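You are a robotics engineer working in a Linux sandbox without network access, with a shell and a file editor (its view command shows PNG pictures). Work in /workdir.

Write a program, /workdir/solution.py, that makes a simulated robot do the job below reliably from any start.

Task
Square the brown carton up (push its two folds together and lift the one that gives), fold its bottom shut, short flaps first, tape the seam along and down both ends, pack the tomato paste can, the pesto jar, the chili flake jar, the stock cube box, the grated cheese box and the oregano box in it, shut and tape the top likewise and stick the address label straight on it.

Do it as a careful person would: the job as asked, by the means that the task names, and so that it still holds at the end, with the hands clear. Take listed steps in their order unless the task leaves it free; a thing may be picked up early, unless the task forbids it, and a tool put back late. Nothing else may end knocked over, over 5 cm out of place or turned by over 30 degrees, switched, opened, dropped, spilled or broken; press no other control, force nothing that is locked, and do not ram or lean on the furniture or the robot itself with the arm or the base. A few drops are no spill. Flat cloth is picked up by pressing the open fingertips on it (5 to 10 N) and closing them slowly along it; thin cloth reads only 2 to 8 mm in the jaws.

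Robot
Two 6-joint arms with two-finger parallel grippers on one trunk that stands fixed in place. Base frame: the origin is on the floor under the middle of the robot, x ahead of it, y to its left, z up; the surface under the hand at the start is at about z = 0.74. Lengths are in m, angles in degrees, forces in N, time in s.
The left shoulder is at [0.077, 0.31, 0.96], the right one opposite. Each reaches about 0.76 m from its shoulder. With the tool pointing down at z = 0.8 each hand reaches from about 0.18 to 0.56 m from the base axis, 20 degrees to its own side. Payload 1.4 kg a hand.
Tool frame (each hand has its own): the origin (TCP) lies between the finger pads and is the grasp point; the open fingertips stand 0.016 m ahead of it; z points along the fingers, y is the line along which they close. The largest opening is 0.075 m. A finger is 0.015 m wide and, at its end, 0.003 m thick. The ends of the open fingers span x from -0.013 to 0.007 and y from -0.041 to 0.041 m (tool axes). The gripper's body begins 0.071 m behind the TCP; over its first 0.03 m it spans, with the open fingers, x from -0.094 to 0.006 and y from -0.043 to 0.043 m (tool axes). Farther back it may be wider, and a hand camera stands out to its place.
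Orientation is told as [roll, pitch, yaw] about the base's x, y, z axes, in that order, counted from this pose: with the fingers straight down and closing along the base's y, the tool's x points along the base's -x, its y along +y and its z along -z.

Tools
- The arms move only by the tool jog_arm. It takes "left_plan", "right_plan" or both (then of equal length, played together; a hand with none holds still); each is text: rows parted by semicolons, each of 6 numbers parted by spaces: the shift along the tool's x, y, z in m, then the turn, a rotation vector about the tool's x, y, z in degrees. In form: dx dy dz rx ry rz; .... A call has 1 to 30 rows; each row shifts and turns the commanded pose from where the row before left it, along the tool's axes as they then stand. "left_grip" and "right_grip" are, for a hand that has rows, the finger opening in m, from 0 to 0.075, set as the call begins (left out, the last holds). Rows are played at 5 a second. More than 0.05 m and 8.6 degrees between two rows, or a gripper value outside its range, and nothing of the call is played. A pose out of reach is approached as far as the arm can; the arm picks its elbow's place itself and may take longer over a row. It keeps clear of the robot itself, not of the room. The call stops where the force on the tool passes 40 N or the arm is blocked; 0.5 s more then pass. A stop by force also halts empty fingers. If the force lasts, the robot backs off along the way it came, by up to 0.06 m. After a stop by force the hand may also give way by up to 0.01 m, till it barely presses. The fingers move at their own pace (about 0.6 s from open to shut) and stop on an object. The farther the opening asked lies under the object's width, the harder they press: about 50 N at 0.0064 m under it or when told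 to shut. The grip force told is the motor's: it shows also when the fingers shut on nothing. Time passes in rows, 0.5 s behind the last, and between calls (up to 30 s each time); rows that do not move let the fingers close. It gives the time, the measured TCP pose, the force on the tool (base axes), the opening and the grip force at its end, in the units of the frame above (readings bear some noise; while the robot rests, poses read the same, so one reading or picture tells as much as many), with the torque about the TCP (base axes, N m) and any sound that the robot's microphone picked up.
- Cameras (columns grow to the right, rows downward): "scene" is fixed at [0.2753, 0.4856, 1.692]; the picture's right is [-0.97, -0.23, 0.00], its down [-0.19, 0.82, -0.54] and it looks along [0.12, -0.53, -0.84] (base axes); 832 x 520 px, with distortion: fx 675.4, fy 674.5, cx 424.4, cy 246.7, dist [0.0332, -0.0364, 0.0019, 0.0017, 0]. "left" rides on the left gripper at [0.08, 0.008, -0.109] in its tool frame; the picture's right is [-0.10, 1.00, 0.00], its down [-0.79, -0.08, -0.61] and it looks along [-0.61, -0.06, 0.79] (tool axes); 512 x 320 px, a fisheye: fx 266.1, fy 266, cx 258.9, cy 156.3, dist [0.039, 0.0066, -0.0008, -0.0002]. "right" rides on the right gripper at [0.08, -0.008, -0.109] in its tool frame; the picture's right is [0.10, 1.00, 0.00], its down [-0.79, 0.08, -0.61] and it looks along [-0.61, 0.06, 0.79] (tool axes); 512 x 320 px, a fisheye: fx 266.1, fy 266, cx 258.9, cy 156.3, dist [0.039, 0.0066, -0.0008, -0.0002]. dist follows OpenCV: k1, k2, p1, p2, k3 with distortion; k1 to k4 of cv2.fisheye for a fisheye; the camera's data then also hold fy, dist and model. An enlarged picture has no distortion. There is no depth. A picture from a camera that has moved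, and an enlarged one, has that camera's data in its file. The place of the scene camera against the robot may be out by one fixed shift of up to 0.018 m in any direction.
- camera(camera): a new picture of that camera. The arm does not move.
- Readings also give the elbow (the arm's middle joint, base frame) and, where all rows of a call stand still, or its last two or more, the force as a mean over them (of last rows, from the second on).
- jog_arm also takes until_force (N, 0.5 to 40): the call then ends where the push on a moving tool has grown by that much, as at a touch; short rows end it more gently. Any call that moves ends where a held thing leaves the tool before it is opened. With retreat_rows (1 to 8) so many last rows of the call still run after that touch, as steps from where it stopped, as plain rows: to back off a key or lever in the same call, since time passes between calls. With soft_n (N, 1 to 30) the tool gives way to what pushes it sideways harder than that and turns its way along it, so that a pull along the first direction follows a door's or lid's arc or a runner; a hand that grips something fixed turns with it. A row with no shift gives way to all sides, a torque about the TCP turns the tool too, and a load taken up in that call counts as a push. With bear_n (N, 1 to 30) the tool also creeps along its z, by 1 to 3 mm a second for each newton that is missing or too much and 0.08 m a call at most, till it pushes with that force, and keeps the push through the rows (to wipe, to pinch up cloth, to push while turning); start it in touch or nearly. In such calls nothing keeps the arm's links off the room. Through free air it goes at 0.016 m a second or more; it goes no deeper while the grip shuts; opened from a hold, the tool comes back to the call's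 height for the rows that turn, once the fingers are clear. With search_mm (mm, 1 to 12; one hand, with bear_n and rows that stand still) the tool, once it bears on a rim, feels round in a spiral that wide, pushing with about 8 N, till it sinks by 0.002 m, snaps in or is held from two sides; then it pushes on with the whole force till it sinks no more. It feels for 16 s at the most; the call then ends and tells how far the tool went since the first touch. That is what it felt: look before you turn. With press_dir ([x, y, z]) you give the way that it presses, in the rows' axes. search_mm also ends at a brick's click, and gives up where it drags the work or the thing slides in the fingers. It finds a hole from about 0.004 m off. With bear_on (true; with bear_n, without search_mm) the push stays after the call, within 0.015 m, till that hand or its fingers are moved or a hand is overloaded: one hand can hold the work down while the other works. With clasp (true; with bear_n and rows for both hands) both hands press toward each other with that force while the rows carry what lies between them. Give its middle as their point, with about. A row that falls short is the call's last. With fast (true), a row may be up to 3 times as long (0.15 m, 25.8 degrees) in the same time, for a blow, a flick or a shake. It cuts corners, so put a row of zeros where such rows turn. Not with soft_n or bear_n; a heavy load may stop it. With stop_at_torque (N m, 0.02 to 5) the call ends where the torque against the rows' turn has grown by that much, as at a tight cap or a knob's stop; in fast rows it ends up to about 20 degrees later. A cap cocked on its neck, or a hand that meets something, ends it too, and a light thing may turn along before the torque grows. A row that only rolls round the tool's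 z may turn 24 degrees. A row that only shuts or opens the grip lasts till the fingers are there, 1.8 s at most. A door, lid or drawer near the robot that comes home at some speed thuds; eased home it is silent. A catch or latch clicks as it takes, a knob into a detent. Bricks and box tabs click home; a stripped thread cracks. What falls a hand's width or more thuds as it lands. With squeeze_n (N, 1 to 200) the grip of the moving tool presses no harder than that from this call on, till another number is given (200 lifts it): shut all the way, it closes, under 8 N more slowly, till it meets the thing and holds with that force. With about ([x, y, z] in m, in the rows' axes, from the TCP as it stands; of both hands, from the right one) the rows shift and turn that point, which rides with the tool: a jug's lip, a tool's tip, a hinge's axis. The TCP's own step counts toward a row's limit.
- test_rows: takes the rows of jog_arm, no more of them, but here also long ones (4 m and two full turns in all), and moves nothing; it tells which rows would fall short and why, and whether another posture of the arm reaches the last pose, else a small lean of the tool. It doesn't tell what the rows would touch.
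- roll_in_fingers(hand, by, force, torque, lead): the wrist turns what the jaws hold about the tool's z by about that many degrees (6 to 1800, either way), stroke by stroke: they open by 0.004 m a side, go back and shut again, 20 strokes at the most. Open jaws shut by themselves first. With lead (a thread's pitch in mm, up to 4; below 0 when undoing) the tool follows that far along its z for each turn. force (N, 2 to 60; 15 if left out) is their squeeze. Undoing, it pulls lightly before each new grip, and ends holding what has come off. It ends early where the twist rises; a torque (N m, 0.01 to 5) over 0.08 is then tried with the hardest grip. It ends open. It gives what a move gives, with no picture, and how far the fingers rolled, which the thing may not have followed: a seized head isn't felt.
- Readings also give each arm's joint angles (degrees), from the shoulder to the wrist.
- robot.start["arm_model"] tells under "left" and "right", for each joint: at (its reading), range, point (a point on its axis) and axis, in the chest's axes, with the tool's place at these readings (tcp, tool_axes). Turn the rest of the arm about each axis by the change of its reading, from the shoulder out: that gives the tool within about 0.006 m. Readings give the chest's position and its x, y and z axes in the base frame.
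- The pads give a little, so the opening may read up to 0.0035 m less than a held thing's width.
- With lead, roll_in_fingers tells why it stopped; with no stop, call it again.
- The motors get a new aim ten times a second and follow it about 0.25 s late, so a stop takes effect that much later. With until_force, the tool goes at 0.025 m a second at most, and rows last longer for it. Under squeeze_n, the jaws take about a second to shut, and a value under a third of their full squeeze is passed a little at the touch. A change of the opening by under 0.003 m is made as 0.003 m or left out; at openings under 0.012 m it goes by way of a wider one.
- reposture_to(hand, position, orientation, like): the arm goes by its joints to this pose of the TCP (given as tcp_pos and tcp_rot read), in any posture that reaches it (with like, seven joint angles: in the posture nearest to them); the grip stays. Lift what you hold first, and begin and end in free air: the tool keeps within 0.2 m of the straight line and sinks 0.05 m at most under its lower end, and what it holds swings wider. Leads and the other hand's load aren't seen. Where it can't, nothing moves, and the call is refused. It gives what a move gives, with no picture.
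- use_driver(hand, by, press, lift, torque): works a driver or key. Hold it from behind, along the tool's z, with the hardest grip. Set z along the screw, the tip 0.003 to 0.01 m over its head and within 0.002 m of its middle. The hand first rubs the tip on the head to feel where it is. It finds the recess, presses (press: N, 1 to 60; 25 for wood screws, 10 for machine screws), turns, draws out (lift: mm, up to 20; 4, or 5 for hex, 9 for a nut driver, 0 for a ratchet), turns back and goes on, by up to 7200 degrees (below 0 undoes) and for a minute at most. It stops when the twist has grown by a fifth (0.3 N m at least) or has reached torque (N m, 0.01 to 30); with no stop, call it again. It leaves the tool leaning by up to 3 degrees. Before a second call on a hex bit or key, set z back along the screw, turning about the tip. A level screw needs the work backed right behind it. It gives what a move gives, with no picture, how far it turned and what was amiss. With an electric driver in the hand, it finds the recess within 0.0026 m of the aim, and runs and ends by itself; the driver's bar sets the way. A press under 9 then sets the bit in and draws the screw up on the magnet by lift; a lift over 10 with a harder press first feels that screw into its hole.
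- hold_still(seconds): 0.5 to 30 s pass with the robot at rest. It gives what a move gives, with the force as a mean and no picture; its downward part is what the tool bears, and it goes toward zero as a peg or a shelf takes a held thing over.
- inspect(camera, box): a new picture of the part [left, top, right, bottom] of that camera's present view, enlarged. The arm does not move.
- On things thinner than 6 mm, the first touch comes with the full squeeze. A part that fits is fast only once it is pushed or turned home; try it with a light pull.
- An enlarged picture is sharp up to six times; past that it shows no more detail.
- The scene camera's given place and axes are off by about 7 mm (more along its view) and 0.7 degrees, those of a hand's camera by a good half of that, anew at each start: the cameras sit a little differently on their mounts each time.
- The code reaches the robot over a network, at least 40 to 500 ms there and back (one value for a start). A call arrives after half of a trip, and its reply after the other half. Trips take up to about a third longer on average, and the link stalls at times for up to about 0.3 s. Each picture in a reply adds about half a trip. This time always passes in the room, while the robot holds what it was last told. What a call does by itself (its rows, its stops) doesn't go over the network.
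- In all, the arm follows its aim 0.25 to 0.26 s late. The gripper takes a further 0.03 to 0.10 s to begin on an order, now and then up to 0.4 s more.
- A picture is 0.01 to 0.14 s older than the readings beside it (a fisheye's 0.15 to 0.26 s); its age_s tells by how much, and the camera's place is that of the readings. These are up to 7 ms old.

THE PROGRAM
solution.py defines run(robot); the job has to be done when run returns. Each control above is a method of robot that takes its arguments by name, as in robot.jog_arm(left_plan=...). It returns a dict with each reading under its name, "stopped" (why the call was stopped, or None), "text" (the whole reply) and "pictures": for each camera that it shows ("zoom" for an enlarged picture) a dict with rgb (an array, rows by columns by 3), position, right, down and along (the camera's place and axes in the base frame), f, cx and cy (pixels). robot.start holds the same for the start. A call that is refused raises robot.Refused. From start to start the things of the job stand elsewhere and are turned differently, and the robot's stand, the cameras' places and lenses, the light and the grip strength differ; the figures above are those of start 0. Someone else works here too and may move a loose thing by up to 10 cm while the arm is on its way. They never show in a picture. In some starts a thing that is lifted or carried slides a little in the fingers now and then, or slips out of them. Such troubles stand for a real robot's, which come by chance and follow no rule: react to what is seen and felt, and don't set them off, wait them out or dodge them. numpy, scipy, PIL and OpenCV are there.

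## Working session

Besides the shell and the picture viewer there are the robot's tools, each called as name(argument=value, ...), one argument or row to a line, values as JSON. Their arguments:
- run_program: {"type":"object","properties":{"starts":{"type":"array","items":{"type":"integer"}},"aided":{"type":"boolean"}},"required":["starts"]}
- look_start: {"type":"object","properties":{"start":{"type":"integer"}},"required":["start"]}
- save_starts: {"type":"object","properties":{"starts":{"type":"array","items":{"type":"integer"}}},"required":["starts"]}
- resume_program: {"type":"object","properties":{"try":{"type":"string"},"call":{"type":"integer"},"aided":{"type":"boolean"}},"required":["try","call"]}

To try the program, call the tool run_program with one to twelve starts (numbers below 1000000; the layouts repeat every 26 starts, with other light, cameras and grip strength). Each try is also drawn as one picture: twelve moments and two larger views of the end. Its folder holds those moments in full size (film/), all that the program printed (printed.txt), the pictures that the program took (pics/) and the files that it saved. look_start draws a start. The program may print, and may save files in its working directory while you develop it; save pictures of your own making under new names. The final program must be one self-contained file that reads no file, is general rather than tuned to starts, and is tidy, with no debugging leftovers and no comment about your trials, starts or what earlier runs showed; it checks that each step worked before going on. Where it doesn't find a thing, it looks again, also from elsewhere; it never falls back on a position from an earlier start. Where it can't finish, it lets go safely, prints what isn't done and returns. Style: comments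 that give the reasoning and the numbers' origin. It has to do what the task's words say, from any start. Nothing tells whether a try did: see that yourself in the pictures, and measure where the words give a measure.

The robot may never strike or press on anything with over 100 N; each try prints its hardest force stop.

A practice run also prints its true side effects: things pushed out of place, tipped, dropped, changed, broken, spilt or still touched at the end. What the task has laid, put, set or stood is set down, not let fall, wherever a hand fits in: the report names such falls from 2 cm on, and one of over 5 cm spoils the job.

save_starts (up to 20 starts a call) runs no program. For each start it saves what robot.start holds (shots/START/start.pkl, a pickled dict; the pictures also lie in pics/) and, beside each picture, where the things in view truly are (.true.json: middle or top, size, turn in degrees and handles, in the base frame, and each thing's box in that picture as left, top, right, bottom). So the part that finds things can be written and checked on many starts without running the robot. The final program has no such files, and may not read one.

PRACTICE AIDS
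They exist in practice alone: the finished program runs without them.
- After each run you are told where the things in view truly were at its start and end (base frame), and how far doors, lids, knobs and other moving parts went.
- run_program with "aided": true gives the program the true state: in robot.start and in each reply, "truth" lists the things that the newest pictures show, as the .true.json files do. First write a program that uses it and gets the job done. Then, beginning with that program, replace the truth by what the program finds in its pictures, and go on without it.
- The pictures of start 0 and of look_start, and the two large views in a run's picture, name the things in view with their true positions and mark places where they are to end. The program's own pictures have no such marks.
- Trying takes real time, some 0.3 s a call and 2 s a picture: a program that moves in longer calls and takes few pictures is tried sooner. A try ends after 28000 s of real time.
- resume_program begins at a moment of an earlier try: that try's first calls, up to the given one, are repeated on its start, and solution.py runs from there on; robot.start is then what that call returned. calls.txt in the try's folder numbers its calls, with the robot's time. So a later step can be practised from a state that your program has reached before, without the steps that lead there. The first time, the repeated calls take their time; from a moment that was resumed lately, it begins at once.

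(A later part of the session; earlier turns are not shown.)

```bash
cd /workdir && wc -l src/*.py && cat src/job.py
```

```text
    97 src/body.py
   295 src/bot.py
    81 src/cam.py
    71 src/find.py
    89 src/fit.py
   125 src/flaps.py
   181 src/job.py
   182 src/kin.py
    10 src/label.py
     0 src/main.py
    56 src/pack.py
   111 src/plan.py
   194 src/see.py
   153 src/shape.py
   178 src/square.py
    80 src/survey.py
   173 src/tape.py
   187 src/turn.py
  2263 total


TRUNK = [box((0.02, 0, 0.83), (0.25, 0.8, 0.05)), box((0.0, 0, 1.3), (0.06, 0.06, 0.9))]     # shelf and mast
TABLE_TOP = box((0.6, 0, TABLE - 0.02), (0.9, 2.0, 0.04))
BOARD_TOP = TABLE + 0.009           # of the two wooden boards that the goods and the tape gun lie on
AMPLE = 0.55                        # a merit with which a step is carried out as the carton stands


def rate(step, floor=-np.inf):
    """Let a step plan, and return its least merit (1 is ample, under 0 fails).

    A step is a generator: it yields merits while it plans, then None, and then moves the arms.
    """
    worst = 2.0
    for merit in step:
        if merit is None or min(worst, merit) <= floor:
            return worst if merit is None else min(worst, merit)
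        worst = min(worst, merit)
    return worst


def perform(step):
    for _ in step:
        pass


def best_of(steps, count=14):
    """Of (label, step) in the order of liking, the first with ample merit or else the best: merit, label, step."""
    best = (0.0, None, None)
    for label, step in itertools.islice(steps, count):
        merit = rate(step, best[0] + 0.05 * bool(best[0]))
        if merit > best[0] + 0.05 * bool(best[0]):
            best = (merit, label, step)
        if merit > AMPLE:
            break
    return best


def area(low, high, height):
    return np.array([(x, y, height) for x in np.linspace(low[0], high[0], 8) for y in np.linspace(low[1], high[1], 8)])


class Job:
    """What is known of the table, and the ways to look at it."""

    def __init__(self, robot):
        self.bot = Bot(robot)
        self.arms = self.bot.arms
        self.carton = self.gun = self.label = self.table_edge = None
        self.packed = {}            # name: pose in the carton
        # Solids of all else on the table.  Till they are found, keep over 0.1 m and short of the instruction card.
        self.things = {'clutter': box((0.6, 0, TABLE + 0.05), (0.9, 2.0, 0.1)), 'card': box((0.82, 0, 0.95), (0.4, 1.2, 0.4))}

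    def around(self, *but):
        """All that the arms must keep clear of, except the carton and the things named."""
        return TRUNK + [TABLE_TOP] + self.others(*but)

    def others(self, *but):
        return [solid for name, solid in self.things.items() if name not in but]

    def everything(self):
        return self.around() + (self.carton.panels if self.carton else [])

    def travel(self, goals, grips=None, rest=0):
        self.bot.travel(goals, self.everything(), grips, rest=rest)

    def park(self, *hands):
        self.travel({h: parked(h) for h in hands})

    def withdraw(self):
        """Out of whatever the hands have run into: ease off, draw back along the fingers and upward, and park."""
        for hand, arm in self.arms.items():
            for back in (0.0, 0.015, 0.025, 0.04):
                # Fingers that are shut on a flap would drag the carton along.
                grip = {hand: 0.02} if arm.load is None and arm.grip == 0 and arm.gap > 0.0015 else None
                try:
                    self.bot.move({hand: [eased(arm.goal, back * unit(Z - 1.2 * arm.goal.T[:3, 2]))]}, grip, step=0.01, rest=2)
                except Trouble:
                    continue
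        self.park(*HANDS)

    def room(self, carton, frames=None):
        """Merit of the carton's place, or of its poses on a way: 15 mm from other things is ample."""
        edges = np.vstack([apply(F, half * (a, 0, b)) for F, half in carton.panels for a in np.linspace(-1, 1, 9) for b in (-1, 0, 1)])
        balls = np.column_stack([apply(inv(carton.T), edges), np.full(len(edges), BOARD / 2)])
        return min(clearance(carried(balls, T), self.others() + [SHELF]) for T in frames or [carton.T]) / 0.015

    def footing(self, carton):
        """Merit of its stand on the table.  A corner may overhang, the more the broader the carton stands."""
        walls = np.vstack([apply(F, half * CORNERS) for F, half in carton.panels[::3]])
        return (walls[:, 0].min() - self.table_edge + (0.005, 0.025, 0.005, 0.045)[carton.turns]) / 0.015

    def look(self, hand, points, count=1, direction=-Z, distance=0.3, earlier=()):
        """Pictures from `count` places that between them show the points, above all those not yet well seen."""
        arm, views = self.arms[hand], []
        for _ in range(count):
            wanted = np.ones(len(points))
            for view in [*earlier, *views]:
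                near = np.linalg.norm(points - view.T[:3, 3], axis=1) < 1.4 * distance
                wanted *= np.where(near & view.visible(view.project(points)), 0.3, 1)
            aside = 0.3 * rot(Z, 137 * (len(earlier) + len(views))) @ X * bool(earlier or views)
            self.travel({hand: vantage(arm, points, wanted, unit(direction) + aside, distance, self.everything(),
                                       self.arms[OTHER[hand]].balls())}, {hand: OPEN}, rest=2)
            views.append(self.bot.picture(hand))
        return views

    def seek(self, hand, name, views, parts, low, high, angles=(0,), taken=(), enough=0.3, cell=0.003):
        """Find a thing in the views; if it is not clearly there, look from elsewhere and add to them."""
        for more in (0, 1, 1, 2):
            if more:
                views += self.look(hand, area(low, high, parts[0][0][0][2, 3]), more, earlier=views)
            score, T = find(views, parts, low, high, angles, taken, cell)
            trace('found', self, name, score, T)  #D
            if score > enough:
                return T
        raise Trouble('the %s is not to be seen' % name)

    def look_at_carton(self, *guesses, give=3.0):
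        """See how the carton stands, from both sides; returns the number of the guess that fits best."""
        guesses, views = guesses or [self.carton], []
        obstacles = self.around() + [panel for guess in guesses for panel in guess.panels]
        points, fits = np.vstack([guess.corners for guess in guesses]), None
        for ahead, distance, enough in ((0.35, 0.38, 0.6), (0.9, 0.44, 0.55), (0.0, 0.32, 0.45)):
            goals, avoid = {}, np.array([(*guesses[0].middle[:2], z, 0.01) for z in (0.95, 1.0, 1.05, 1.1, 1.15)])
            for hand, arm in self.arms.items():
                goals[hand] = vantage(arm, points, np.ones(len(points)), (ahead, -0.8 * SIDE[hand], -1), distance, obstacles, avoid)
                avoid = np.vstack([avoid, arm.balls(goals[hand], OPEN)])
            self.bot.travel(goals, obstacles, {h: OPEN for h in HANDS}, rest=2)
            views += [self.bot.picture(hand) for hand in HANDS]
            fits = [fit_carton(views, guess, give) for guess in guesses]
            share, carton = max(fits, key=first)
            trace('carton', self, fits, views)  #D
            if share > enough:
                self.carton = carton
                return [fit[0] for fit in fits].index(share)
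        raise Trouble('the carton does not stand in any way that was foreseen')

    def places(self, liked, turns=0):
        """The carton at places that have room for it, the nearest to one of the liked ones first."""
        grid = np.array(list(itertools.product(np.arange(0.32, 0.61, 0.02), np.arange(-0.24, 0.13, 0.03), range(-24, 43, 6))))
        scale = vec(1, 0.7, 0.003)
        cost = cdist(grid * scale, np.array(liked) * scale).min(1) + 0.15 * np.linalg.norm((grid - self.carton.place) * scale, axis=1)
        offered = np.zeros((0, 3))
        for place in grid[np.argsort(cost)]:
            # Near neighbours of a place that did not do are skipped, or the search would get nowhere.
            if cdist([place * scale], offered).min(initial=1) > 0.012 + 0.002 * len(offered):
                carton = max((self.carton.at(place + y * Y, turns) for y in (0, 0.012, -0.012)), key=lambda c: min(self.room(c), 2))
                if self.footing(carton) > AMPLE and self.room(carton) > AMPLE:
                    offered = np.vstack([offered, place * scale])
                    yield carton

    def expect(self, step, *outcomes):
        """Carry out a planned step, and then see which of the outcomes it had."""
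        try:
            perform(step)
            self.carton = outcomes[0]
        except Trouble as trouble:
            print('Backing off:', trouble)
            self.withdraw()
        self.look_at_carton(*outcomes)

    def do(self, step, liked, *arguments):
        """Carry out a step.  If the arms cannot where the carton stands, slide it first to where they can."""
        def by_way_of(there):
            yield from itertools.takewhile(lambda merit: merit is not None, step(self, there, *arguments))
            yield from slide(self, self.carton, there)

        for moves in range(4):
            plan = step(self, self.carton, *arguments)
            here = rate(plan, 0.0)
            trace('note', self, step.__name__, self.carton.place, here)  #D
            if here > (AMPLE if moves == 0 else 0.25) or moves == 3:
                break
            merit, there, move = best_of((carton, by_way_of(carton)) for carton in self.places(liked))
            if there is None or merit < here + 0.15 and here > 0:
                break
            trace('note', self, 'slide', there.place, merit)  #D
            self.expect(move, there, self.carton)
        if here <= 0:
            raise Trouble('the arms find no way to do it')
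        perform(plan)
```

```bash
cd /workdir && cat src/square.py && cat src/turn.py
```

```text
# Tilts and leans to choose from.  The back of a shut finger stands upright at a tilt of 20 degrees.
STANCES = {LEFT: list(itertools.product((20, 14), range(0, 41, 10))), RIGHT: list(itertools.product((12,), range(0, 41, 10)))}


def shovel(carton, hand, tilt, lean):
    """Tool axes with the fingers tilted towards the carton's middle, and leaning away from the robot for reach."""
    return rot(Z, carton.place[2]) @ rot(Y, -lean) @ rot(X, -SIDE[hand] * tilt) @ DOWN


def fold_key(carton, hand, stance, height=0.0, out=0.0, force=0.0):
    """A fingertip against one of the two outer folds; the right one rises with the shear.

    The left hand pushes with the back of its shut fingers.  The right one is open and takes its fold
    between the fingers, to push with the outer one and later to press on top with the inner one.
    """
    tilt, lean = stance
    u, a = carton.along, math.radians(carton.shear)
    diagonal = (LENGTH + WIDTH * math.cos(a)) * u - WIDTH * math.sin(a) * Z
    point = carton.middle * (1, 1, 0) + SIDE[hand] * (diagonal @ u / 2 + out) * u + (TABLE + height) * Z
    corner = np.interp(lean, (0, 10), (0.001, 0.006))
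    if hand == LEFT:
        # Once the wall is steep the fingertip climbs it a little: pushed along the table, it would dig in.
        climb = np.interp(carton.shear, (25, 70), (0, 0.009))
        return key_at(point + climb * (Z - u / math.tan(a)), shovel(carton, hand, tilt + max(carton.shear - 50, 0) / 2, lean),
                      vec(corner, -0.003, 0.016), -force * u)
    return key_at(point + WIDTH * (math.sin(a) - math.sin(math.radians(FLAT))) * Z, shovel(carton, hand, tilt, lean),
                  vec(corner, -OPEN / 2, 0.016), force * (unit(diagonal) if carton.shear > 10 else u))


def crease_key(carton, stance, angle, force=NO_FORCE, lift=0.0):
    """The right hand's inner fingertip on the upper wall, 0.075 from its edge, with the walls sheared to that angle."""
    a, u = math.radians(angle), carton.along
    foot = carton.middle * (1, 1, 0) + (OPEN - HALF[0] + WIDTH / 2 * math.cos(math.radians(carton.shear))) * u
    return key_at(foot - WIDTH * math.cos(a) * u + (TABLE + 2 * BOARD + WIDTH * math.sin(a) + lift) * Z,
                  shovel(carton, RIGHT, np.clip(10 - 0.4 * (angle - 90), 0, 10), stance[1]),
                  vec(np.interp(stance[1], (0, 10), (0.001, 0.006)), OPEN / 2 + 0.0015, 0.016), force)


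def ease_of(job, hand, keys, gap):
    """Merit of going through these keys, for the joints and for the things around."""
    arm = job.arms[hand]
    merit = min(arm.margin(key) for key in keys) / 8
    return merit if merit < 0 else min(merit, *(clearance(arm.balls(key.T, gap), job.others()) / 0.008 for key in keys))


def open_carton(job, flat, goal):
    """Push the folds together and lift the right one, which gives; the carton ends square, at the goal."""
    bot = job.bot

    def state(angle):
        share = np.clip((angle - 30) / 55, 0, 1)
        drift = WIDTH / 2 * (math.cos(math.radians(flat.shear)) - math.cos(math.radians(min(angle, 30)))) * flat.along
        return Carton((1 - share) * (flat.place + drift) + share * goal, 0, angle)

    square, stance, gaps_of = Carton(goal, 0, 90.0), {}, {LEFT: 0.0, RIGHT: OPEN}
    yield min(job.footing(square), *(job.room(Carton(goal + 0.06 * square.along * (a > 90), 0, a)) for a in (90, 135)))
    for hand in HANDS:
        def merit(option):
            keys = [fold_key(flat, hand, option, h, 0.012) for h in (0.002, 0.05)]
            keys += [fold_key(state(a), hand, option, 0.003, 0, f) for a, f in ((7, 19), (30, 7), (60, 5), (88, 5))]
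            keys += [crease_key(square, option, a, -6 * Z, 0.004) for a in (90, 115, 140) if hand == RIGHT]
            return min(ease_of(job, hand, keys, gaps_of[hand]), 1.0) - option[1] / 400 + option[0] / 200 - 0.06

        stance[hand] = max(STANCES[hand], key=merit)
        yield merit(stance[hand])
    yield
    floor, felt = {h: 0.0 for h in HANDS}, {h: 0.0 for h in HANDS}

    def keys(carton, heights, out=0.0, force=0.0):
        return {h: fold_key(carton, h, stance[h], floor[h] + height, felt[h] + out, force) for h, height in zip(HANDS, heights)}

    def go(*moments, **options):
        bot.move({h: [m[h] for m in moments] for h in HANDS}, **options)

    def tip(hand):
        return apply(job.arms[hand].tool(), job.arms[hand].goal.at)

    def span():
        return np.linalg.norm(tip(LEFT) - tip(RIGHT))

    job.travel({h: key.T for h, key in keys(flat, (0.05, 0.05), 0.012).items()}, gaps_of, rest=2)
    seen = fit_carton([bot.picture(hand) for hand in HANDS], flat, 0.01, 0.01)[1]
    trace('note', job, 'close look', seen.place - flat.place, stance)  #D
    if np.linalg.norm(seen.middle - flat.middle) > 0.007 or abs(seen.place[2] - flat.place[2]) > 3:
        raise Trouble('the flat carton has been moved')
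    go(keys(flat, (0.008, 0.008), 0.012))
    go(keys(flat, (-0.005, -0.005), 0.012), step=0.004)
    floor.update({h: np.clip(tip(h)[2] - TABLE, -0.003, 0.002) for h in HANDS})
    trace('note', job, 'floor', [tip(h)[2] for h in HANDS])  #D
    # The right fold stands 7 to 14 mm over the table; a fingertip higher than 9 mm slips over it.
    for height, most in ((0.0055, 15), (0.004, 19), (0.007, 22)):
        heights = 0.0005, height
        # Force without contact would swing the soft wrists up and over the folds, so touch them first.
        go(keys(flat, heights, 0.012), keys(flat, heights, -0.01), step=0.004)
        for hand, key in keys(flat, heights).items():
            felt[hand] += SIDE[hand] * job.arms[hand].miss(key) @ flat.along
        go(*[keys(flat, heights, -0.008 * (1 - force / 8), force) for force in (2, 4, 6, 8)])
        before = span()
        trace('note', job, 'felt', felt, before)  #D
        if abs(before - LENGTH - WIDTH) > 0.016:
            raise Trouble('a fingertip has missed its fold')
        go(*[keys(state(angle), heights, 0, force) for angle, force in
             ((7.4, 8), (7.4, most), (10, most), (14, most - 3), (19, 10), (25, 8), (30, 7))], step=0.005)
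        trace('note', job, 'gave', before - span())  #D
        # At 30 degrees the folds are 13.5 mm nearer each other.
        if before - span() > 0.007:
            break
        go(keys(flat, heights, 0, 7), keys(flat, heights), keys(flat, heights, 0.012), step=0.01)
    else:
        raise Trouble('neither fold gives')
    go(*[keys(state(angle), heights, 0, 5) for angle in (40, 50, 60, 70, 80, 88)], step=0.015)
    job.carton = square = square.at(goal + (felt[LEFT] - felt[RIGHT]) / 2 * square.along)
    bot.move({RIGHT: [crease_key(square, stance[RIGHT], 90, 3 * square.along, 0.006),
                      crease_key(square, stance[RIGHT], 90, 3 * square.along - 8 * Z)]}, step=0.005)
    left = job.arms[LEFT].goal
    bot.move({LEFT: [eased(left), eased(left, 0.008 * square.along + 0.02 * Z), eased(left, 0.015 * square.along + 0.09 * Z)]})
    job.park(LEFT)
    overbend(job, square, stance[RIGHT], 9)


def overbend(job, carton, stance, seconds):
    """Shear the lying carton on to its creases' stop at 135 degrees and hold it there.

    Friction under the fingertip draws the upper wall along, so nothing has to hold the carton back.
    The creases take a set with time: after nine seconds they spring back to square.
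    """
    u = carton.along
    job.bot.move({RIGHT: [crease_key(carton, stance, a, (3 * u - 8 * Z) * max(0, (130 - a) / 40) - 4 * Z * min(1, (a - 90) / 40))
                          for a in range(95, 141, 5)]})
    job.bot.wait(seconds)
    job.bot.move({RIGHT: [crease_key(carton, stance, a, NO_FORCE, 0.004) for a in range(135, 89, -5)]})
    job.bot.move({RIGHT: [eased(crease_key(carton, (0, stance[1] + 10), 90), 0.035 * Z - 0.015 * u)]})


def too_near(place):
    """By how much a lying carton is too near the robot for a hand to take its flaps and tip it."""
    return max(0.0, 0.497 + 0.0022 * place[2] - place[0])


def opening(job, flat):
    """Open the carton where it lies, and draw it meanwhile to where there is room to crease it."""
    for hand, gap in ((LEFT, 0.0), (RIGHT, OPEN)):
        yield max(ease_of(job, hand, [fold_key(flat, hand, stance, 0.002, 0.012)], gap) for stance in STANCES[hand])
    goals = sorted((flat.place + (x, y, phi) for x in (-0.025, 0, 0.025) for y in (-0.04, 0, 0.04) for phi in (0, -6)),
                   key=lambda goal: np.linalg.norm((goal - flat.place) * (1, 1, 0.002)) + 3 * too_near(goal))
    merit, goal, step = best_of(((goal, open_carton(job, flat, goal)) for goal in goals), 8)
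    yield merit and min(merit, 0.35 if too_near(goal) else 2)
    yield
    job.expect(step, Carton(goal, 0, 88.0), Carton(flat.place))


def drag(job, flat, goal):
    """Slide the flat carton under two fingertips; their rubber holds better than the table does."""
    ways = [flat.at(flat.place + share * (goal.place - flat.place)) for share in np.linspace(0, 1, 6)]
    yield min(job.room(way) for way in ways[1:]) + 0.5
    keys = {}
    for hand, arm in job.arms.items():
        points = [way.middle + SIDE[hand] * 0.1 * way.along for way in ways]
        pull = 2.5 * unit(points[-1] - points[0] + 1e-6 * X)
        touches = [Touch(point, -Z, pull - 6 * Z, [TABLE_TOP], rot(Z, way.place[2] - flat.place[2])) for point, way in zip(points, ways)]
        keys[hand], merit = fingertip_keys(arm, touches, job.others() + TRUNK + [box(flat.middle, (0.3, 0.01, 0.7), flat.place[2])],
                                           (1.0,), slant=(-20, 45), firm=Z)
        yield merit
    yield
    job.travel({h: eased(keys[h][0], 0.03 * Z).T for h in HANDS}, {h: 0.0 for h in HANDS})
    job.bot.move({h: [eased(keys[h][0], -0.003 * Z), Key(keys[h][0].T, -6 * Z, keys[h][0].at)] for h in HANDS}, step=0.008)
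    job.bot.steer({h: keys[h][1:] + [Key(keys[h][-1].T, -6 * Z, keys[h][-1].at, Z)] for h in HANDS}, 0.6, step=0.008)
    job.bot.move({h: [eased(keys[h][-1]), eased(keys[h][-1], 0.04 * Z)] for h in HANDS})


def square_up(job):
    for _ in range(4):
        job.do(opening, [(x, job.carton.place[1], phi) for x, phi in ((0.5, 0), (0.48, -6), (0.46, -18))])
        if job.carton.shear > 45:
            return
    raise Trouble('the carton does not open')


# By the way the carton rests: how far above its middle the fingertips take it to slide it, and their squeeze.
SLIDES = {1: (-0.02, 8), 2: (-0.03, 10), 3: (0.0, 14)}


def clasp(job, carton, frames, spot, squeeze):
    """Take the end walls between the fingertips, at `spot` from the middle, and lead the carton through the poses."""
    bot, keys = job.bot, {}
    yield job.room(carton, frames[1:]) + 0.5
    held = spot @ carton.T[:3, :3]
    boxes = [carton_panels(T, carton.shear, carton.flaps) for T in frames]
    for hand in (RIGHT, LEFT):
        touches = [Touch(apply(T, held + SIDE[hand] * HALF[0] * X), -SIDE[hand] * T[:3, 0], -SIDE[hand] * squeeze * T[:3, 0],
                         panels, T[:3, :3] @ frames[0][:3, :3].T) for T, panels in zip(frames, boxes)]
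        # Fingers that point straight at a wall skid off it; slanted by 42 degrees or more they hold.
        keys[hand], merit = fingertip_keys(job.arms[hand], touches, job.around(), (0.0, 0.3, 0.6), slant=(42, 90))
        yield merit
    yield
    out = {h: SIDE[h] * carton.along for h in HANDS}
    job.travel({h: eased(keys[h][0], 0.016 * out[h]).T for h in HANDS}, {h: 0.0 for h in HANDS})
    # The walls lean by some millimetres, so close in till the two tips together lag behind their aims.
    for depth in np.arange(0.0, 0.025, 0.005):
        bot.move({h: [eased(keys[h][0], -depth * out[h])] for h in HANDS}, step=0.005)
        felt = {h: job.arms[h].miss(keys[h][0]) @ out[h] for h in HANDS}
        if sum(felt.values()) + 2 * depth > 0.007:
            break
    else:
        raise Trouble('the fingertips met no carton')
    trace('note', job, 'felt', felt)  #D
    keys = {h: [Key(shifted(k.T, felt[h] * SIDE[h] * T[:3, 0]), k.force, k.at) for k, T in zip(keys[h], frames)] for h in HANDS}
    bot.move({h: keys[h][:1] for h in HANDS})
    for i in range(1, len(frames), 4):
        bot.move({h: keys[h][i:i + 4] for h in HANDS}, step=0.012, turn=4)
        trace('spy', job)  #D
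        tips = [apply(job.arms[h].tool(), keys[h][0].at) for h in HANDS]
        if np.linalg.norm(tips[0] - tips[1]) < LENGTH - 0.03:
            raise Trouble('the carton has slipped from the fingertips')
    bot.move({h: [eased(keys[h][-1]), eased(keys[h][-1], 0.016 * SIDE[h] * frames[-1][:3, 0])] for h in HANDS}, step=0.008)


def flap_grip(panels, hand, end, slant, aside):
    """A key that pinches a short flap `aside` from the middle of its edge, the fingers slanted within its plane."""
    F = panels[3 * WALLS.index(hand) + (3 + end) // 2][0]
    normal = -SIDE[hand] * end * F[:3, 1]
    return key_at(apply(F, (SIDE[hand] * aside, 0, FLAP / 2 - 0.019)), rot(normal, -slant) @ axes(-F[:3, 2], y=normal), TIP)


def drawn_back(key):
    return eased(key, -0.036 * key.T[:3, 2])


def pinch_keys(job, hand, end, moments):
    """The best pinch to keep while the panels go through these moments: its merit and its keys."""
    arm, best = job.arms[hand], (-9.0, None)
    grips = list(itertools.product(range(-30, 49, 6), (-0.045, -0.02, 0.02, 0.045)))
    for grip in sorted(grips, key=lambda grip: -arm.margin(flap_grip(moments[2], hand, end, *grip))):
        keys = [flap_grip(panels, hand, end, *grip) for panels in moments]
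        probes = list(zip([drawn_back(keys[0]), drawn_back(keys[-1])] + keys[::2], [moments[0], moments[-1]] + moments[::2]))
        merit = 1.0
        for key, panels in probes:
            merit = min(merit, arm.margin(key) / 13)
            if merit > best[0]:
                merit = min(merit, clearance(arm.balls(key.T, 0.03), panels + job.around()) / 0.008)
            if merit <= best[0]:
                break
        best = max(best, (merit, keys), key=first)
        if merit == 1:
            break
    return best


def by_flaps(job, carton, goal):
    """Carry the empty carton by its open short flaps, tipping it if the goal says so, and twist it square.

    Squeezed from outside, a carton with its bottom open would fold up.  The wrists cannot follow a quarter
    turn, so it goes in three stages, between which it rests on an edge and the hands take a new hold in turn.
    One hand is enough for a stage that the other cannot reach.
    """
    bot, tilt = job.bot, 90 * (goal.turns - carton.turns)
    end, stages = BOTTOM if carton.turns < 2 else TOP, []

    def state(share, lift):
        there = carton.at(carton.place + share * (goal.place - carton.place))
        T = turned(there.T, there.along, share * tilt, there.middle)
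        # Twisted to 93 degrees, the walls spring back to square.
        shear = carton.shear + share * (93 - carton.shear) * carton.limp
        lowest = min(apply(F, half * CORNERS)[:, 2].min() for F, half in carton_panels(T, shear, carton.flaps))
        T = shifted(T, (TABLE + lift - lowest) * Z)
        return T, carton_panels(T, shear, carton.flaps)

    for low, high in ((0, 1 / 3), (1 / 3, 2 / 3), (2 / 3, 1)) if tilt else ((0, 1),):
        frames, moments = map(list, zip(*(state(low + (high - low) * share, lift) for share, lift
                                          in ((0, 0), (0.1, 0.014), (0.5, 0.014), (0.97, 0.014), (1, 0)))))
        yield job.room(carton, frames[1:]) + 0.5
        pinches = {hand: pinch_keys(job, hand, end, moments) for hand in HANDS}
        merits = sorted(merit for merit, _ in pinches.values())
        yield merits[0] if high == 1 else merits[1]
        enough = merits[0] if high == 1 else min(merits[1], 0.8)
        stages.append(({hand: keys for hand, (merit, keys) in pinches.items() if merit >= enough}, moments[0]))
    yield

    def let_go(hands):
        bot.move({h: [job.arms[h].goal] for h in hands}, {h: 0.03 for h in hands}, rest=3)
        bot.move({h: [drawn_back(job.arms[h].goal)] for h in hands}, step=0.012)

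    holding = []
    for keys, panels in stages:
        for hand in sorted(HANDS, key=lambda h: (h not in keys, h in holding)):
            if hand in holding:
                let_go([hand])
            if hand not in keys:
                bot.travel({hand: parked(hand)}, job.around() + panels)
                continue
            bot.travel({hand: drawn_back(keys[hand][0]).T}, job.around() + panels, {hand: 0.03})
            bot.move({hand: keys[hand][:1]}, step=0.01)
            bot.move({hand: keys[hand][:1]}, {hand: 0.0}, rest=4)
            trace('note', job, 'pinch', hand, 1000 * job.arms[hand].gap, 1000 * job.arms[hand].miss())  #D
        holding = list(keys)
        bot.move({h: keys[h][1:] for h in holding}, step=0.012, turn=4)
        trace('spy', job)  #D
    let_go(holding)


def slide(job, carton, goal):
    if carton.shear < 45:
        return drag(job, carton, goal)
    if carton.limp:
        return by_flaps(job, carton, goal)
    height, squeeze = SLIDES[carton.turns]
    return clasp(job, carton, [blend(carton.T, goal.T, s) for s in np.linspace(0, 1, 6)], height * Z, squeeze)


def tumble(job, carton, goal):
    """Tip the carton a quarter turn away from the robot.

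    The tips take it behind its middle.  As they rise, its weight turns it between them with its far lower
    edge trailing on the table; that edge swings through under the tips, and as they sink again it takes
    the carton the rest of the way.
    """
    T, u, ahead = carton.T, carton.along, carton.across
    edge = vec(*carton.place[:2], TABLE) + ahead * ((carton.corners - carton.middle) @ ahead).max()
    spot = 0.005 * Z - 0.052 * ahead
    held, lever = spot @ T[:3, :3], edge - carton.middle - spot
    over = math.degrees(math.atan2(lever @ ahead, -lever[2]))

    def tipped(tilt, share=1.0):
        return turned(turned(T, u, tilt, edge), Z, share * (goal.place[2] - carton.place[2]), edge)

    def landing(tilt):
        return shifted(tipped(tilt), (goal.middle - tipped(90)[:3, 3]) * (1, 1, 0))

    yield (apply(landing(90) @ inv(T), [edge + s * u for s in (-HALF[0], HALF[0])])[:, 0].min() - job.table_edge) / 0.01
    swung = min(90.0, over + 27)
    way = (apply(landing(swung), held) - carton.middle - spot) * (1, 1, 0)
    frames = []
    for tilt in np.linspace(0, over, 9):
        share = np.clip((tilt - 5) / (over - 5), 0, 1)
        F = tipped(tilt, share)
        frames.append(shifted(F, (carton.middle + spot - apply(F, held)) * (1, 1, 0) + share * (way + 0.007 * Z)))
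    frames.append(shifted(landing(swung), apply(frames[-1], held) - apply(landing(swung), held)))
    frames += [landing(tilt) for tilt in np.linspace(swung, 90, 1 + int((95 - swung) / 6))]
    yield from clasp(job, carton, frames + [shifted(frames[-1], -0.002 * Z)], spot, 14)


def tip_over(job, carton, liked):
    """Turn the carton a quarter turn away from the robot and set it down near one of the liked places."""
    if carton.turns == 1:
        # Its trailing edge lets a tumbling carton be steered only so far.
        liked = [np.r_[place[0], carton.place[1:] + np.clip(place[1:] - carton.place[1:], (-0.05, -12), (0.05, 12))] for place in liked]
    way = tumble if carton.turns == 1 else by_flaps
    if way is by_flaps:
        yield rate(itertools.islice(by_flaps(job, carton, carton.at(carton.place, 1)), 2))
    merit, goal, step = best_of(((goal, way(job, carton, goal)) for goal in job.places(liked, 1)), 6)
    yield merit
    yield
    trace('note', job, 'tumble', carton.place, goal.place, merit)  #D
    job.expect(step, goal, carton.at((carton.place + goal.place) / 2))


def turn_to(job, turns, liked):
    for _ in range(6):
        if job.carton.turns == turns:
            return
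        starts = [(0.44, -0.08, 0)] if job.carton.turns == 1 else [(0.51, job.carton.place[1], 0), (0.48, job.carton.place[1], -12)]
        job.do(tip_over, starts, np.array(liked, float))
    raise Trouble('the carton does not tip over')
```

```bash
cd /workdir && cat src/flaps.py && cat src/pack.py && cat src/label.py && cat exp/t1.py && cat tmp/p2.py && cat off.py
```

```text
SET = 0.6                           # share of a fold that a crease keeps
CREASE = 1.6                        # N m that a metre of crease takes to fold
HEEL = vec(-0.095, 0, -0.042)       # the fingers' rear corner, tool frame


def flap_pushes(carton, wall, end, angles, aside=NO_SHIFT, reach=0.066):
    """The touches that fold a flap through these angles, `reach` from its crease and `aside` from its middle."""
    moments = CREASE * (LENGTH if wall in LONG else WIDTH) * np.interp(angles - angles[0], (0, 10, 50), (0, 0.65, 1))
    touches = []
    for angle, moment in zip(angles, moments):
        state = carton.folded([wall], end, angle)
        F = state.flap(wall, end)[0]
        push = end * F[:3, 1]
        touches.append(Touch(apply(F, (0, -end * BOARD / 2, reach - FLAP / 2)) + aside, push, moment / reach * push,
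                             state.panels, rot(F[:3, 0], -angle * end)))
    return touches


def flap_keys(job, hand, touches, obstacles=()):
    return fingertip_keys(job.arms[hand], touches, job.around() + list(obstacles), (0, 0.3, 0.6), slant=(-20, 90), near=0.025)


def before(keys, touches, i=0):
    return eased(keys[i], -0.016 * touches[i].push)


def let_rise(keys, touches, i):
    """Back along a push as far as its moment i, and away from the flap."""
    return [eased(key) for key in keys[i:][::-1]] + [before(keys, touches, i)]


def fold(job, carton, walls, end, angle):
    """Fold two opposite flaps in to that angle and let them take a set.

    The carton slides, tips and shears at a fraction of the force that a flap needs, so both hands
    push at once, each on the middle of its flap.  They go as for a square carton, and so draw it square.
    """
    walls, square = sorted(walls, key=lambda wall: -carton.flap(wall, end)[0][1, 3]), carton.sheared(90.0)
    starts = [carton.angle(wall, end) for wall in walls]
    advance = (angle - min(starts)) * np.linspace(0, 1, 14) ** 1.25
    one, other = (carton.panels[3 * WALLS.index(wall)][0][:3, 3] for wall in walls)
    fence = pose(carton.middle + 0.22 * Z, axes(Z, x=one - other)), vec(0.001, 0.1, 0.15)       # keeps the hands apart
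    keys, touches, back = {}, {}, {}
    for hand, wall, start in zip(HANDS, walls, starts):
        angles = np.minimum(start + advance, angle)
        touches[hand] = flap_pushes(square, wall, end, angles)
        touches[hand][0].boxes = square.panels + carton.panels
        keys[hand], merit = flap_keys(job, hand, touches[hand], [fence])
        yield merit
        back[hand] = let_rise(keys[hand], touches[hand], np.argmax(angles > SET * angle - 12))
    yield

    def push():
        job.travel({h: before(keys[h], touches[h]).T for h in HANDS}, {h: 0.0 for h in HANDS})
        job.bot.steer(keys)
        trace('spy', job)  #D
        job.bot.wait(9)
        job.bot.move(back)
        yield

    job.expect(push(), square.folded(walls, end, SET * angle), carton)


def close_top(job, carton):
    """Fold the long top flaps over the short ones, which spring up too far for them to pass.

    The right hand holds both short flaps down, one under its fingertips and one under their heel, till
    the left has the far flap part way over them; then it folds the near flap against the left's hold.
    """
    bot, right = job.bot, job.arms[RIGHT]
    near, far = sorted(LONG, key=lambda wall: carton.flap(wall, TOP)[0][0, 3])
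    flat = carton.folded(SHORT, TOP, 92)

    def hold(aside, lean, height, force=0.0):
        R = rot(Z, carton.place[2] + 90) @ rot(X, lean) @ rot(Y, -39) @ np.diag([1.0, -1.0, -1.0])
        point = carton.middle + (HEIGHT / 2 - BOARD / 2 + height) * Z + aside * carton.across
        return key_at(point, R, (vec(-0.005, 0, 0.016) + HEEL) / 2, -force * Z)

    sweep = [carton.folded([wall], TOP, angle).flap(wall, TOP) for wall, angle in ((far, 0), (far, 15), (far, 30), (far, 42), (near, -8))]
    merit, *stance = max((min(min(right.margin(hold(*stance, h, 12)) / 12, clearance(right.balls(hold(*stance, h).T, 0), sweep) / 0.015)
                              for h in (-0.012, 0.05)), *stance)
                         for stance in itertools.product(np.arange(-0.04, 0, 0.005), range(-24, 1, 4)))
    yield merit
    holder = functools.partial(hold, *stance)
    far_pushes = flap_pushes(flat, far, TOP, vec(0, 4, 10, 17, 25, 33, 42, 52, 62, 72, 82, 90), 0.015 * carton.along)
    for touch in far_pushes[:7]:
        touch.avoid = np.vstack([right.balls(holder(h).T, 0) for h in (-0.012, 0.04)])
    far_pushes[-1].boxes = far_pushes[-1].boxes + [flat.folded([near], TOP, a).flap(near, TOP) for a in (30, 50, 70)]
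    far_pushes[-1].force = -12 * Z
    far_keys, merit = flap_keys(job, LEFT, far_pushes)
    yield merit
    near_pushes = flap_pushes(flat.folded([far], TOP, 90), near, TOP, 90 * np.linspace(0, 1, 10) ** 1.25, -0.015 * carton.along)
    for touch in near_pushes:
        touch.avoid = job.arms[LEFT].balls(far_keys[-1].T, 0)
    near_keys, merit = flap_keys(job, RIGHT, near_pushes)
    yield merit
    yield

    def push():
        job.travel({RIGHT: holder(0.11).T, LEFT: before(far_keys, far_pushes).T}, {h: 0.0 for h in HANDS})
        bot.move({RIGHT: [holder(0.05)]})
        bot.steer({RIGHT: [holder(*moment) for moment in ((0.045, 0), (0.03, 3), (0.015, 5.5), (0, 7), (-0.009, 8), (-0.009, 8))]})
        bot.steer({LEFT: far_keys[:7]})
        trace('spy', job)  #D
        job.carton = flat.folded([far], TOP, 42)
        bot.move({RIGHT: [holder(0.0, 5), holder(0.02), holder(0.11)]})
        job.travel({RIGHT: before(near_keys, near_pushes).T})
        bot.steer({LEFT: far_keys[6:]})
        bot.steer({RIGHT: near_keys})
        trace('spy', job)  #D
        bot.wait(8)
        bot.move({LEFT: let_rise(far_keys, far_pushes, 6), RIGHT: let_rise(near_keys, near_pushes, 5)})
        yield

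    job.expect(push(), flat.folded(LONG, TOP, SET * 90), carton)


def fold_till_set(job, step, liked, walls, end, least_angle, *arguments):
    for _ in range(3):
        job.do(step, liked, *arguments)
        if min(job.carton.angle(wall, end) for wall in walls) > least_angle:
            return
    raise Trouble('the flaps do not stay folded')


# Size (mm; no width: round), the colour of the top, and the slot in the carton: mm along and across from
# its middle, turn of the thing and lean of the hand (degrees), and the grip's shift along the thing (mm).
# Between the upright flaps the hand has only 10 mm to spare; this order and these slots are what leaves
# it most room, by a search over the models of hand, carton and goods.
GOODS = {'stock cube box': ((66, 42, 30), YELLOW, (-70, -32, 13, 35, 18)),
         'grated cheese box': ((60, 45, 58), BLUE, (-73, 30, -4, 35, 15)),
         'tomato paste can': ((53, 0, 62), METAL, (69, -42, -33, -20, 0)),
         'pesto jar': ((54, 0, 66), GREEN, (46, 30, 18, -12, 0)),
         'oregano box': ((56, 36, 50), WHITE, (4, -28, 3, 7, -4)),
         'chili flake jar': ((42, 0, 70), ORANGE, (-12, 27, -3, 6, 0))}
FLOOR = TABLE + 2 * BOARD


def half_of(name):
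    return np.array(GOODS[name][0]) / 2000


def tops_of(name, foot):
    """What to look for.  The can's lid only mirrors the room, so it is known by its red side."""
    (length, width, height), colour = 2 * half_of(name), GOODS[name][1]
    return [part(0, 0, foot + height, length, width, colour)] + [part(0, 0, foot + 0.01, length, 0, RED)] * (colour == METAL)


def find_goods(job, views, low, high):
    """The goods that are not yet packed; the pale ones last, when the others' places are ruled out."""
    taken = []
    for name in sorted(set(GOODS) - set(job.packed), key=lambda n: (GOODS[n][1] == WHITE, GOODS[n][1] == METAL, n)):
        half, parts = half_of(name), tops_of(name, BOARD_TOP)
        T = job.seek(LEFT, name, views, parts, low, high, range(0, 180, 10) if half[1] else (0,), taken, 0.27, 0.002)
        T = refine(views, parts[:1], T)[0]
        job.things[name] = shifted(T, (BOARD_TOP + half[2] - T[2, 3]) * Z), half
        taken.append(job.things[name])


def grip_on(solid, azimuth, lean, offset=0.0):
    T, half = solid
    R = rot(Z, azimuth)
    return pose(T[:3, 3] + (half[2] - 0.005) * Z + offset * R[:, 0], R @ rot(Y, lean) @ np.diag([1.0, -1.0, -1.0]))


def slot(carton, name, change=(0, 0, 0, 0)):
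    """The thing in its slot, and the tool's pose on it."""
    along, across, yaw, lean, offset = GOODS[name][2]
    Q, half = rot(Z, carton.place[2] + 90), half_of(name)
    yaw += carton.place[2] + 90 + change[2]
    solid = pose(vec(*carton.place[:2], FLOOR + half[2]) + Q @ vec(along / 1000 + change[0], across / 1000 + change[1], 0), rot(Z, yaw)), half
    return solid, grip_on(solid, yaw, lean + change[3], offset / 1000)


def pack(job, carton):
    arm = job.arms[LEFT]
    grips = [slot(carton, name)[1] for name in GOODS if name not in job.packed]
    yield min(arm.margin(shifted(T, h * Z)) for T in grips for h in (0, 0.06)) / 5
    yield


LABEL_LENGTH, LABEL_WIDTH, LABEL_HEIGHT = 0.114, 0.076, TABLE + 0.075
BITE = 0.012                        # of the 0.02 that overhang the feeder's bar


def pinch(edge, pitch, side):
    """Tool pose that has the label between the fingertips; `edge` is the middle of its near edge, x along it."""
    R = edge[:3, :3] @ rot(Y, pitch) @ np.column_stack([side * Y, side * Z, X])
    return key_at(apply(edge, (BITE, 0, 0)), R, TIP).T
VERBOSE.add('spy')
@guarded
def run(robot):
    job=Job(robot); survey(job); print(); save(job,'survey')
    square_up(job); save(job,'square')
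    turn_to(job,1,[(0.44,-0.1,18)]); save(job,'up')
    fold_till_set(job,fold,[(0.44,-0.1,18)],SHORT,BOTTOM,80,SHORT,BOTTOM,147); save(job,'short')
exec(open('/workdir/off.py').read())
job=lay(7,True); k=int(sys.argv[1])*2
fl={} if k==0 else {(w,BOTTOM):90.0 for w in WALLS}
t=time.time()
for phi in (-20,-10,0,10):
  for y in (-0.24,-0.16,-0.08):
    print(k,'phi',phi,'y',y,' '.join('%5.2f'%rate(by_flaps(job,Carton((x,y,phi),k,88,fl),Carton((0.44,-0.12,15),k+1,88,fl)),-1) for x in (0.44,0.46,0.48,0.5,0.52,0.54)),flush=True)
print(k,time.time()-t)
for phi in (-20,0,15,30,45):
  for y in (-0.22,-0.14,-0.06):
    print(k,'stand phi',phi,'y',y,' '.join('%5.2f'%rate(by_flaps(job,Carton((x,y,phi),k+1,88,fl),Carton((x,y,phi),k+1,88,fl)),-1) for x in (0.34,0.38,0.42,0.46,0.5,0.54)),flush=True)
# offline header: solution.py's names + lay(n) -> Job with true things, no robot
import os,sys,pickle,builtins,json,glob,time
os.makedirs('/workdir/tmp/dry',exist_ok=True); os.chdir('/workdir/tmp/dry')
for _f in 'kin cam shape fit body bot see find plan job survey square turn flaps tape pack label main'.split(): exec(compile(open(f'/workdir/src/{_f}.py').read(),f'/workdir/src/{_f}.py','exec'))
def trace(*a): pass
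np.set_printoptions(precision=3,suppress=True,linewidth=170)
LAY=[n for n in range(25) if n!=23]
EDGE={0:25,1:30,2:30,3:30,4:30,5:25,6:25,8:30,9:25,10:25,11:30,12:25,13:25,15:30,16:30,17:35,18:25,19:35,20:25,21:25,22:35}
def layout_truth(n):
    if n==7: return pickle.load(open('/workdir/runs/033_start7/ck_survey.pkl','rb'))[1]['truth']
    return json.load(open(glob.glob('/workdir/runs/07[89]_start%d/truth.json'%n)[0]))
def lay(n,empty=False):
    class R: start=pickle.load(open(f'/workdir/shots/{n}/start.pkl','rb'))
    job=Job(R); T=job.T=layout_truth(n); job.things={}; g=T['goods board']['centre']
    job.table_edge=EDGE.get(n,5*round((g[0]-0.205)*20))/100
    for k,name in (('goods board','goods board'),('packing board','gun board'),('label feeder','feeder')):
        if k in T: t=T[k]; job.things[name]=box(t['centre'],t['size'],t['yaw'])
    for k in GOODS: job.things[k]=pose(T[k]['centre'],rot(Z,T[k]['yaw'])),half_of(k)
    t=T['red tape gun']; job.gun=pose(vec(*t['centre'])+rot(Z,t['yaw']-90)@vec(0.0164,-0.049,-0.006),rot(Z,t['yaw']-180)@DOWN); job.things.update(gun_solids(job.gun))
    t=T['address label']; job.label=pose(t['centre'],rot(Z,t['yaw']+90))@pose((-0.057,0,0)); job.things['label']=job.label@pose((0.015,0,0)),vec(0.015,0.038,0.002)
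    c=T.get('carton leaflet',dict(centre=[job.table_edge+0.575,g[1]-0.3],yaw=-90))
    job.things['card']=(pose([*c['centre'][:2],TABLE],rot(Z,c['yaw']+90))@pose([-0.096,0,0],rot(Y,25))@pose([0.02,0,0.15]),vec(0.02,0.22,0.15))
    c=T['brown carton']; job.carton=Carton(vec(*c['centre'][:2],c['yaw']+90)-0.085*rot(Z,c['yaw']+90)[:,1])
    if empty: job.things={'card':box((1.2,0,0.9),(0.1,0.1,0.1))}; job.table_edge=0.2
    return job
def plot(job,cartons=(),label='',S=400):
    im=np.full((int(0.75*S),int(1.3*S),3),255,np.uint8)
    px=lambda p:np.rint(np.column_stack([(0.55-p[:,1])*S,(0.87-p[:,0])*S])).astype(np.int32)
    for v in np.arange(-0.7,0.6,0.1): cv2.line(im,*map(tuple,px(vec([0,v,0],[1,v,0]))),(235,235,235) if abs(v)>0.01 else (180,180,180))
    for v in np.arange(0.2,0.9,0.1): cv2.line(im,*map(tuple,px(vec([v,-1,0],[v,1,0]))),(235,235,235) if abs(v-0.5)>0.01 else (180,180,180))
    cv2.line(im,*map(tuple,px(vec([job.table_edge,-1,0],[job.table_edge,1,0]))),(0,0,0))
    for n,(T,h) in job.things.items():
        h=h if h[1] else vec(h[0],h[0],h[2])*0.9
        cv2.polylines(im,[cv2.convexHull(px(apply(T,h*CORNERS)))],True,(255,0,0) if n in GOODS else (0,0,200))
    for C,col in zip(cartons,((200,120,0),(0,160,0),(160,0,160),(0,160,160))): cv2.polylines(im,[cv2.convexHull(px(C.corners))],True,col)
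    cv2.putText(im,str(label),(4,16),0,0.5,(0,0,0)); return im
def sheet(ims,cols,out='/workdir/tmp/m.png'):
    h=max(i.shape[0] for i in ims); w=max(i.shape[1] for i in ims); rows=-(-len(ims)//cols)
    S=np.zeros((rows*(h+2),cols*(w+2),3),np.uint8)
    for k,i in enumerate(ims): S[k//cols*(h+2):k//cols*(h+2)+i.shape[0],k%cols*(w+2):k%cols*(w+2)+i.shape[1]]=i
    cv2.imwrite(out,S[...,::-1])
```

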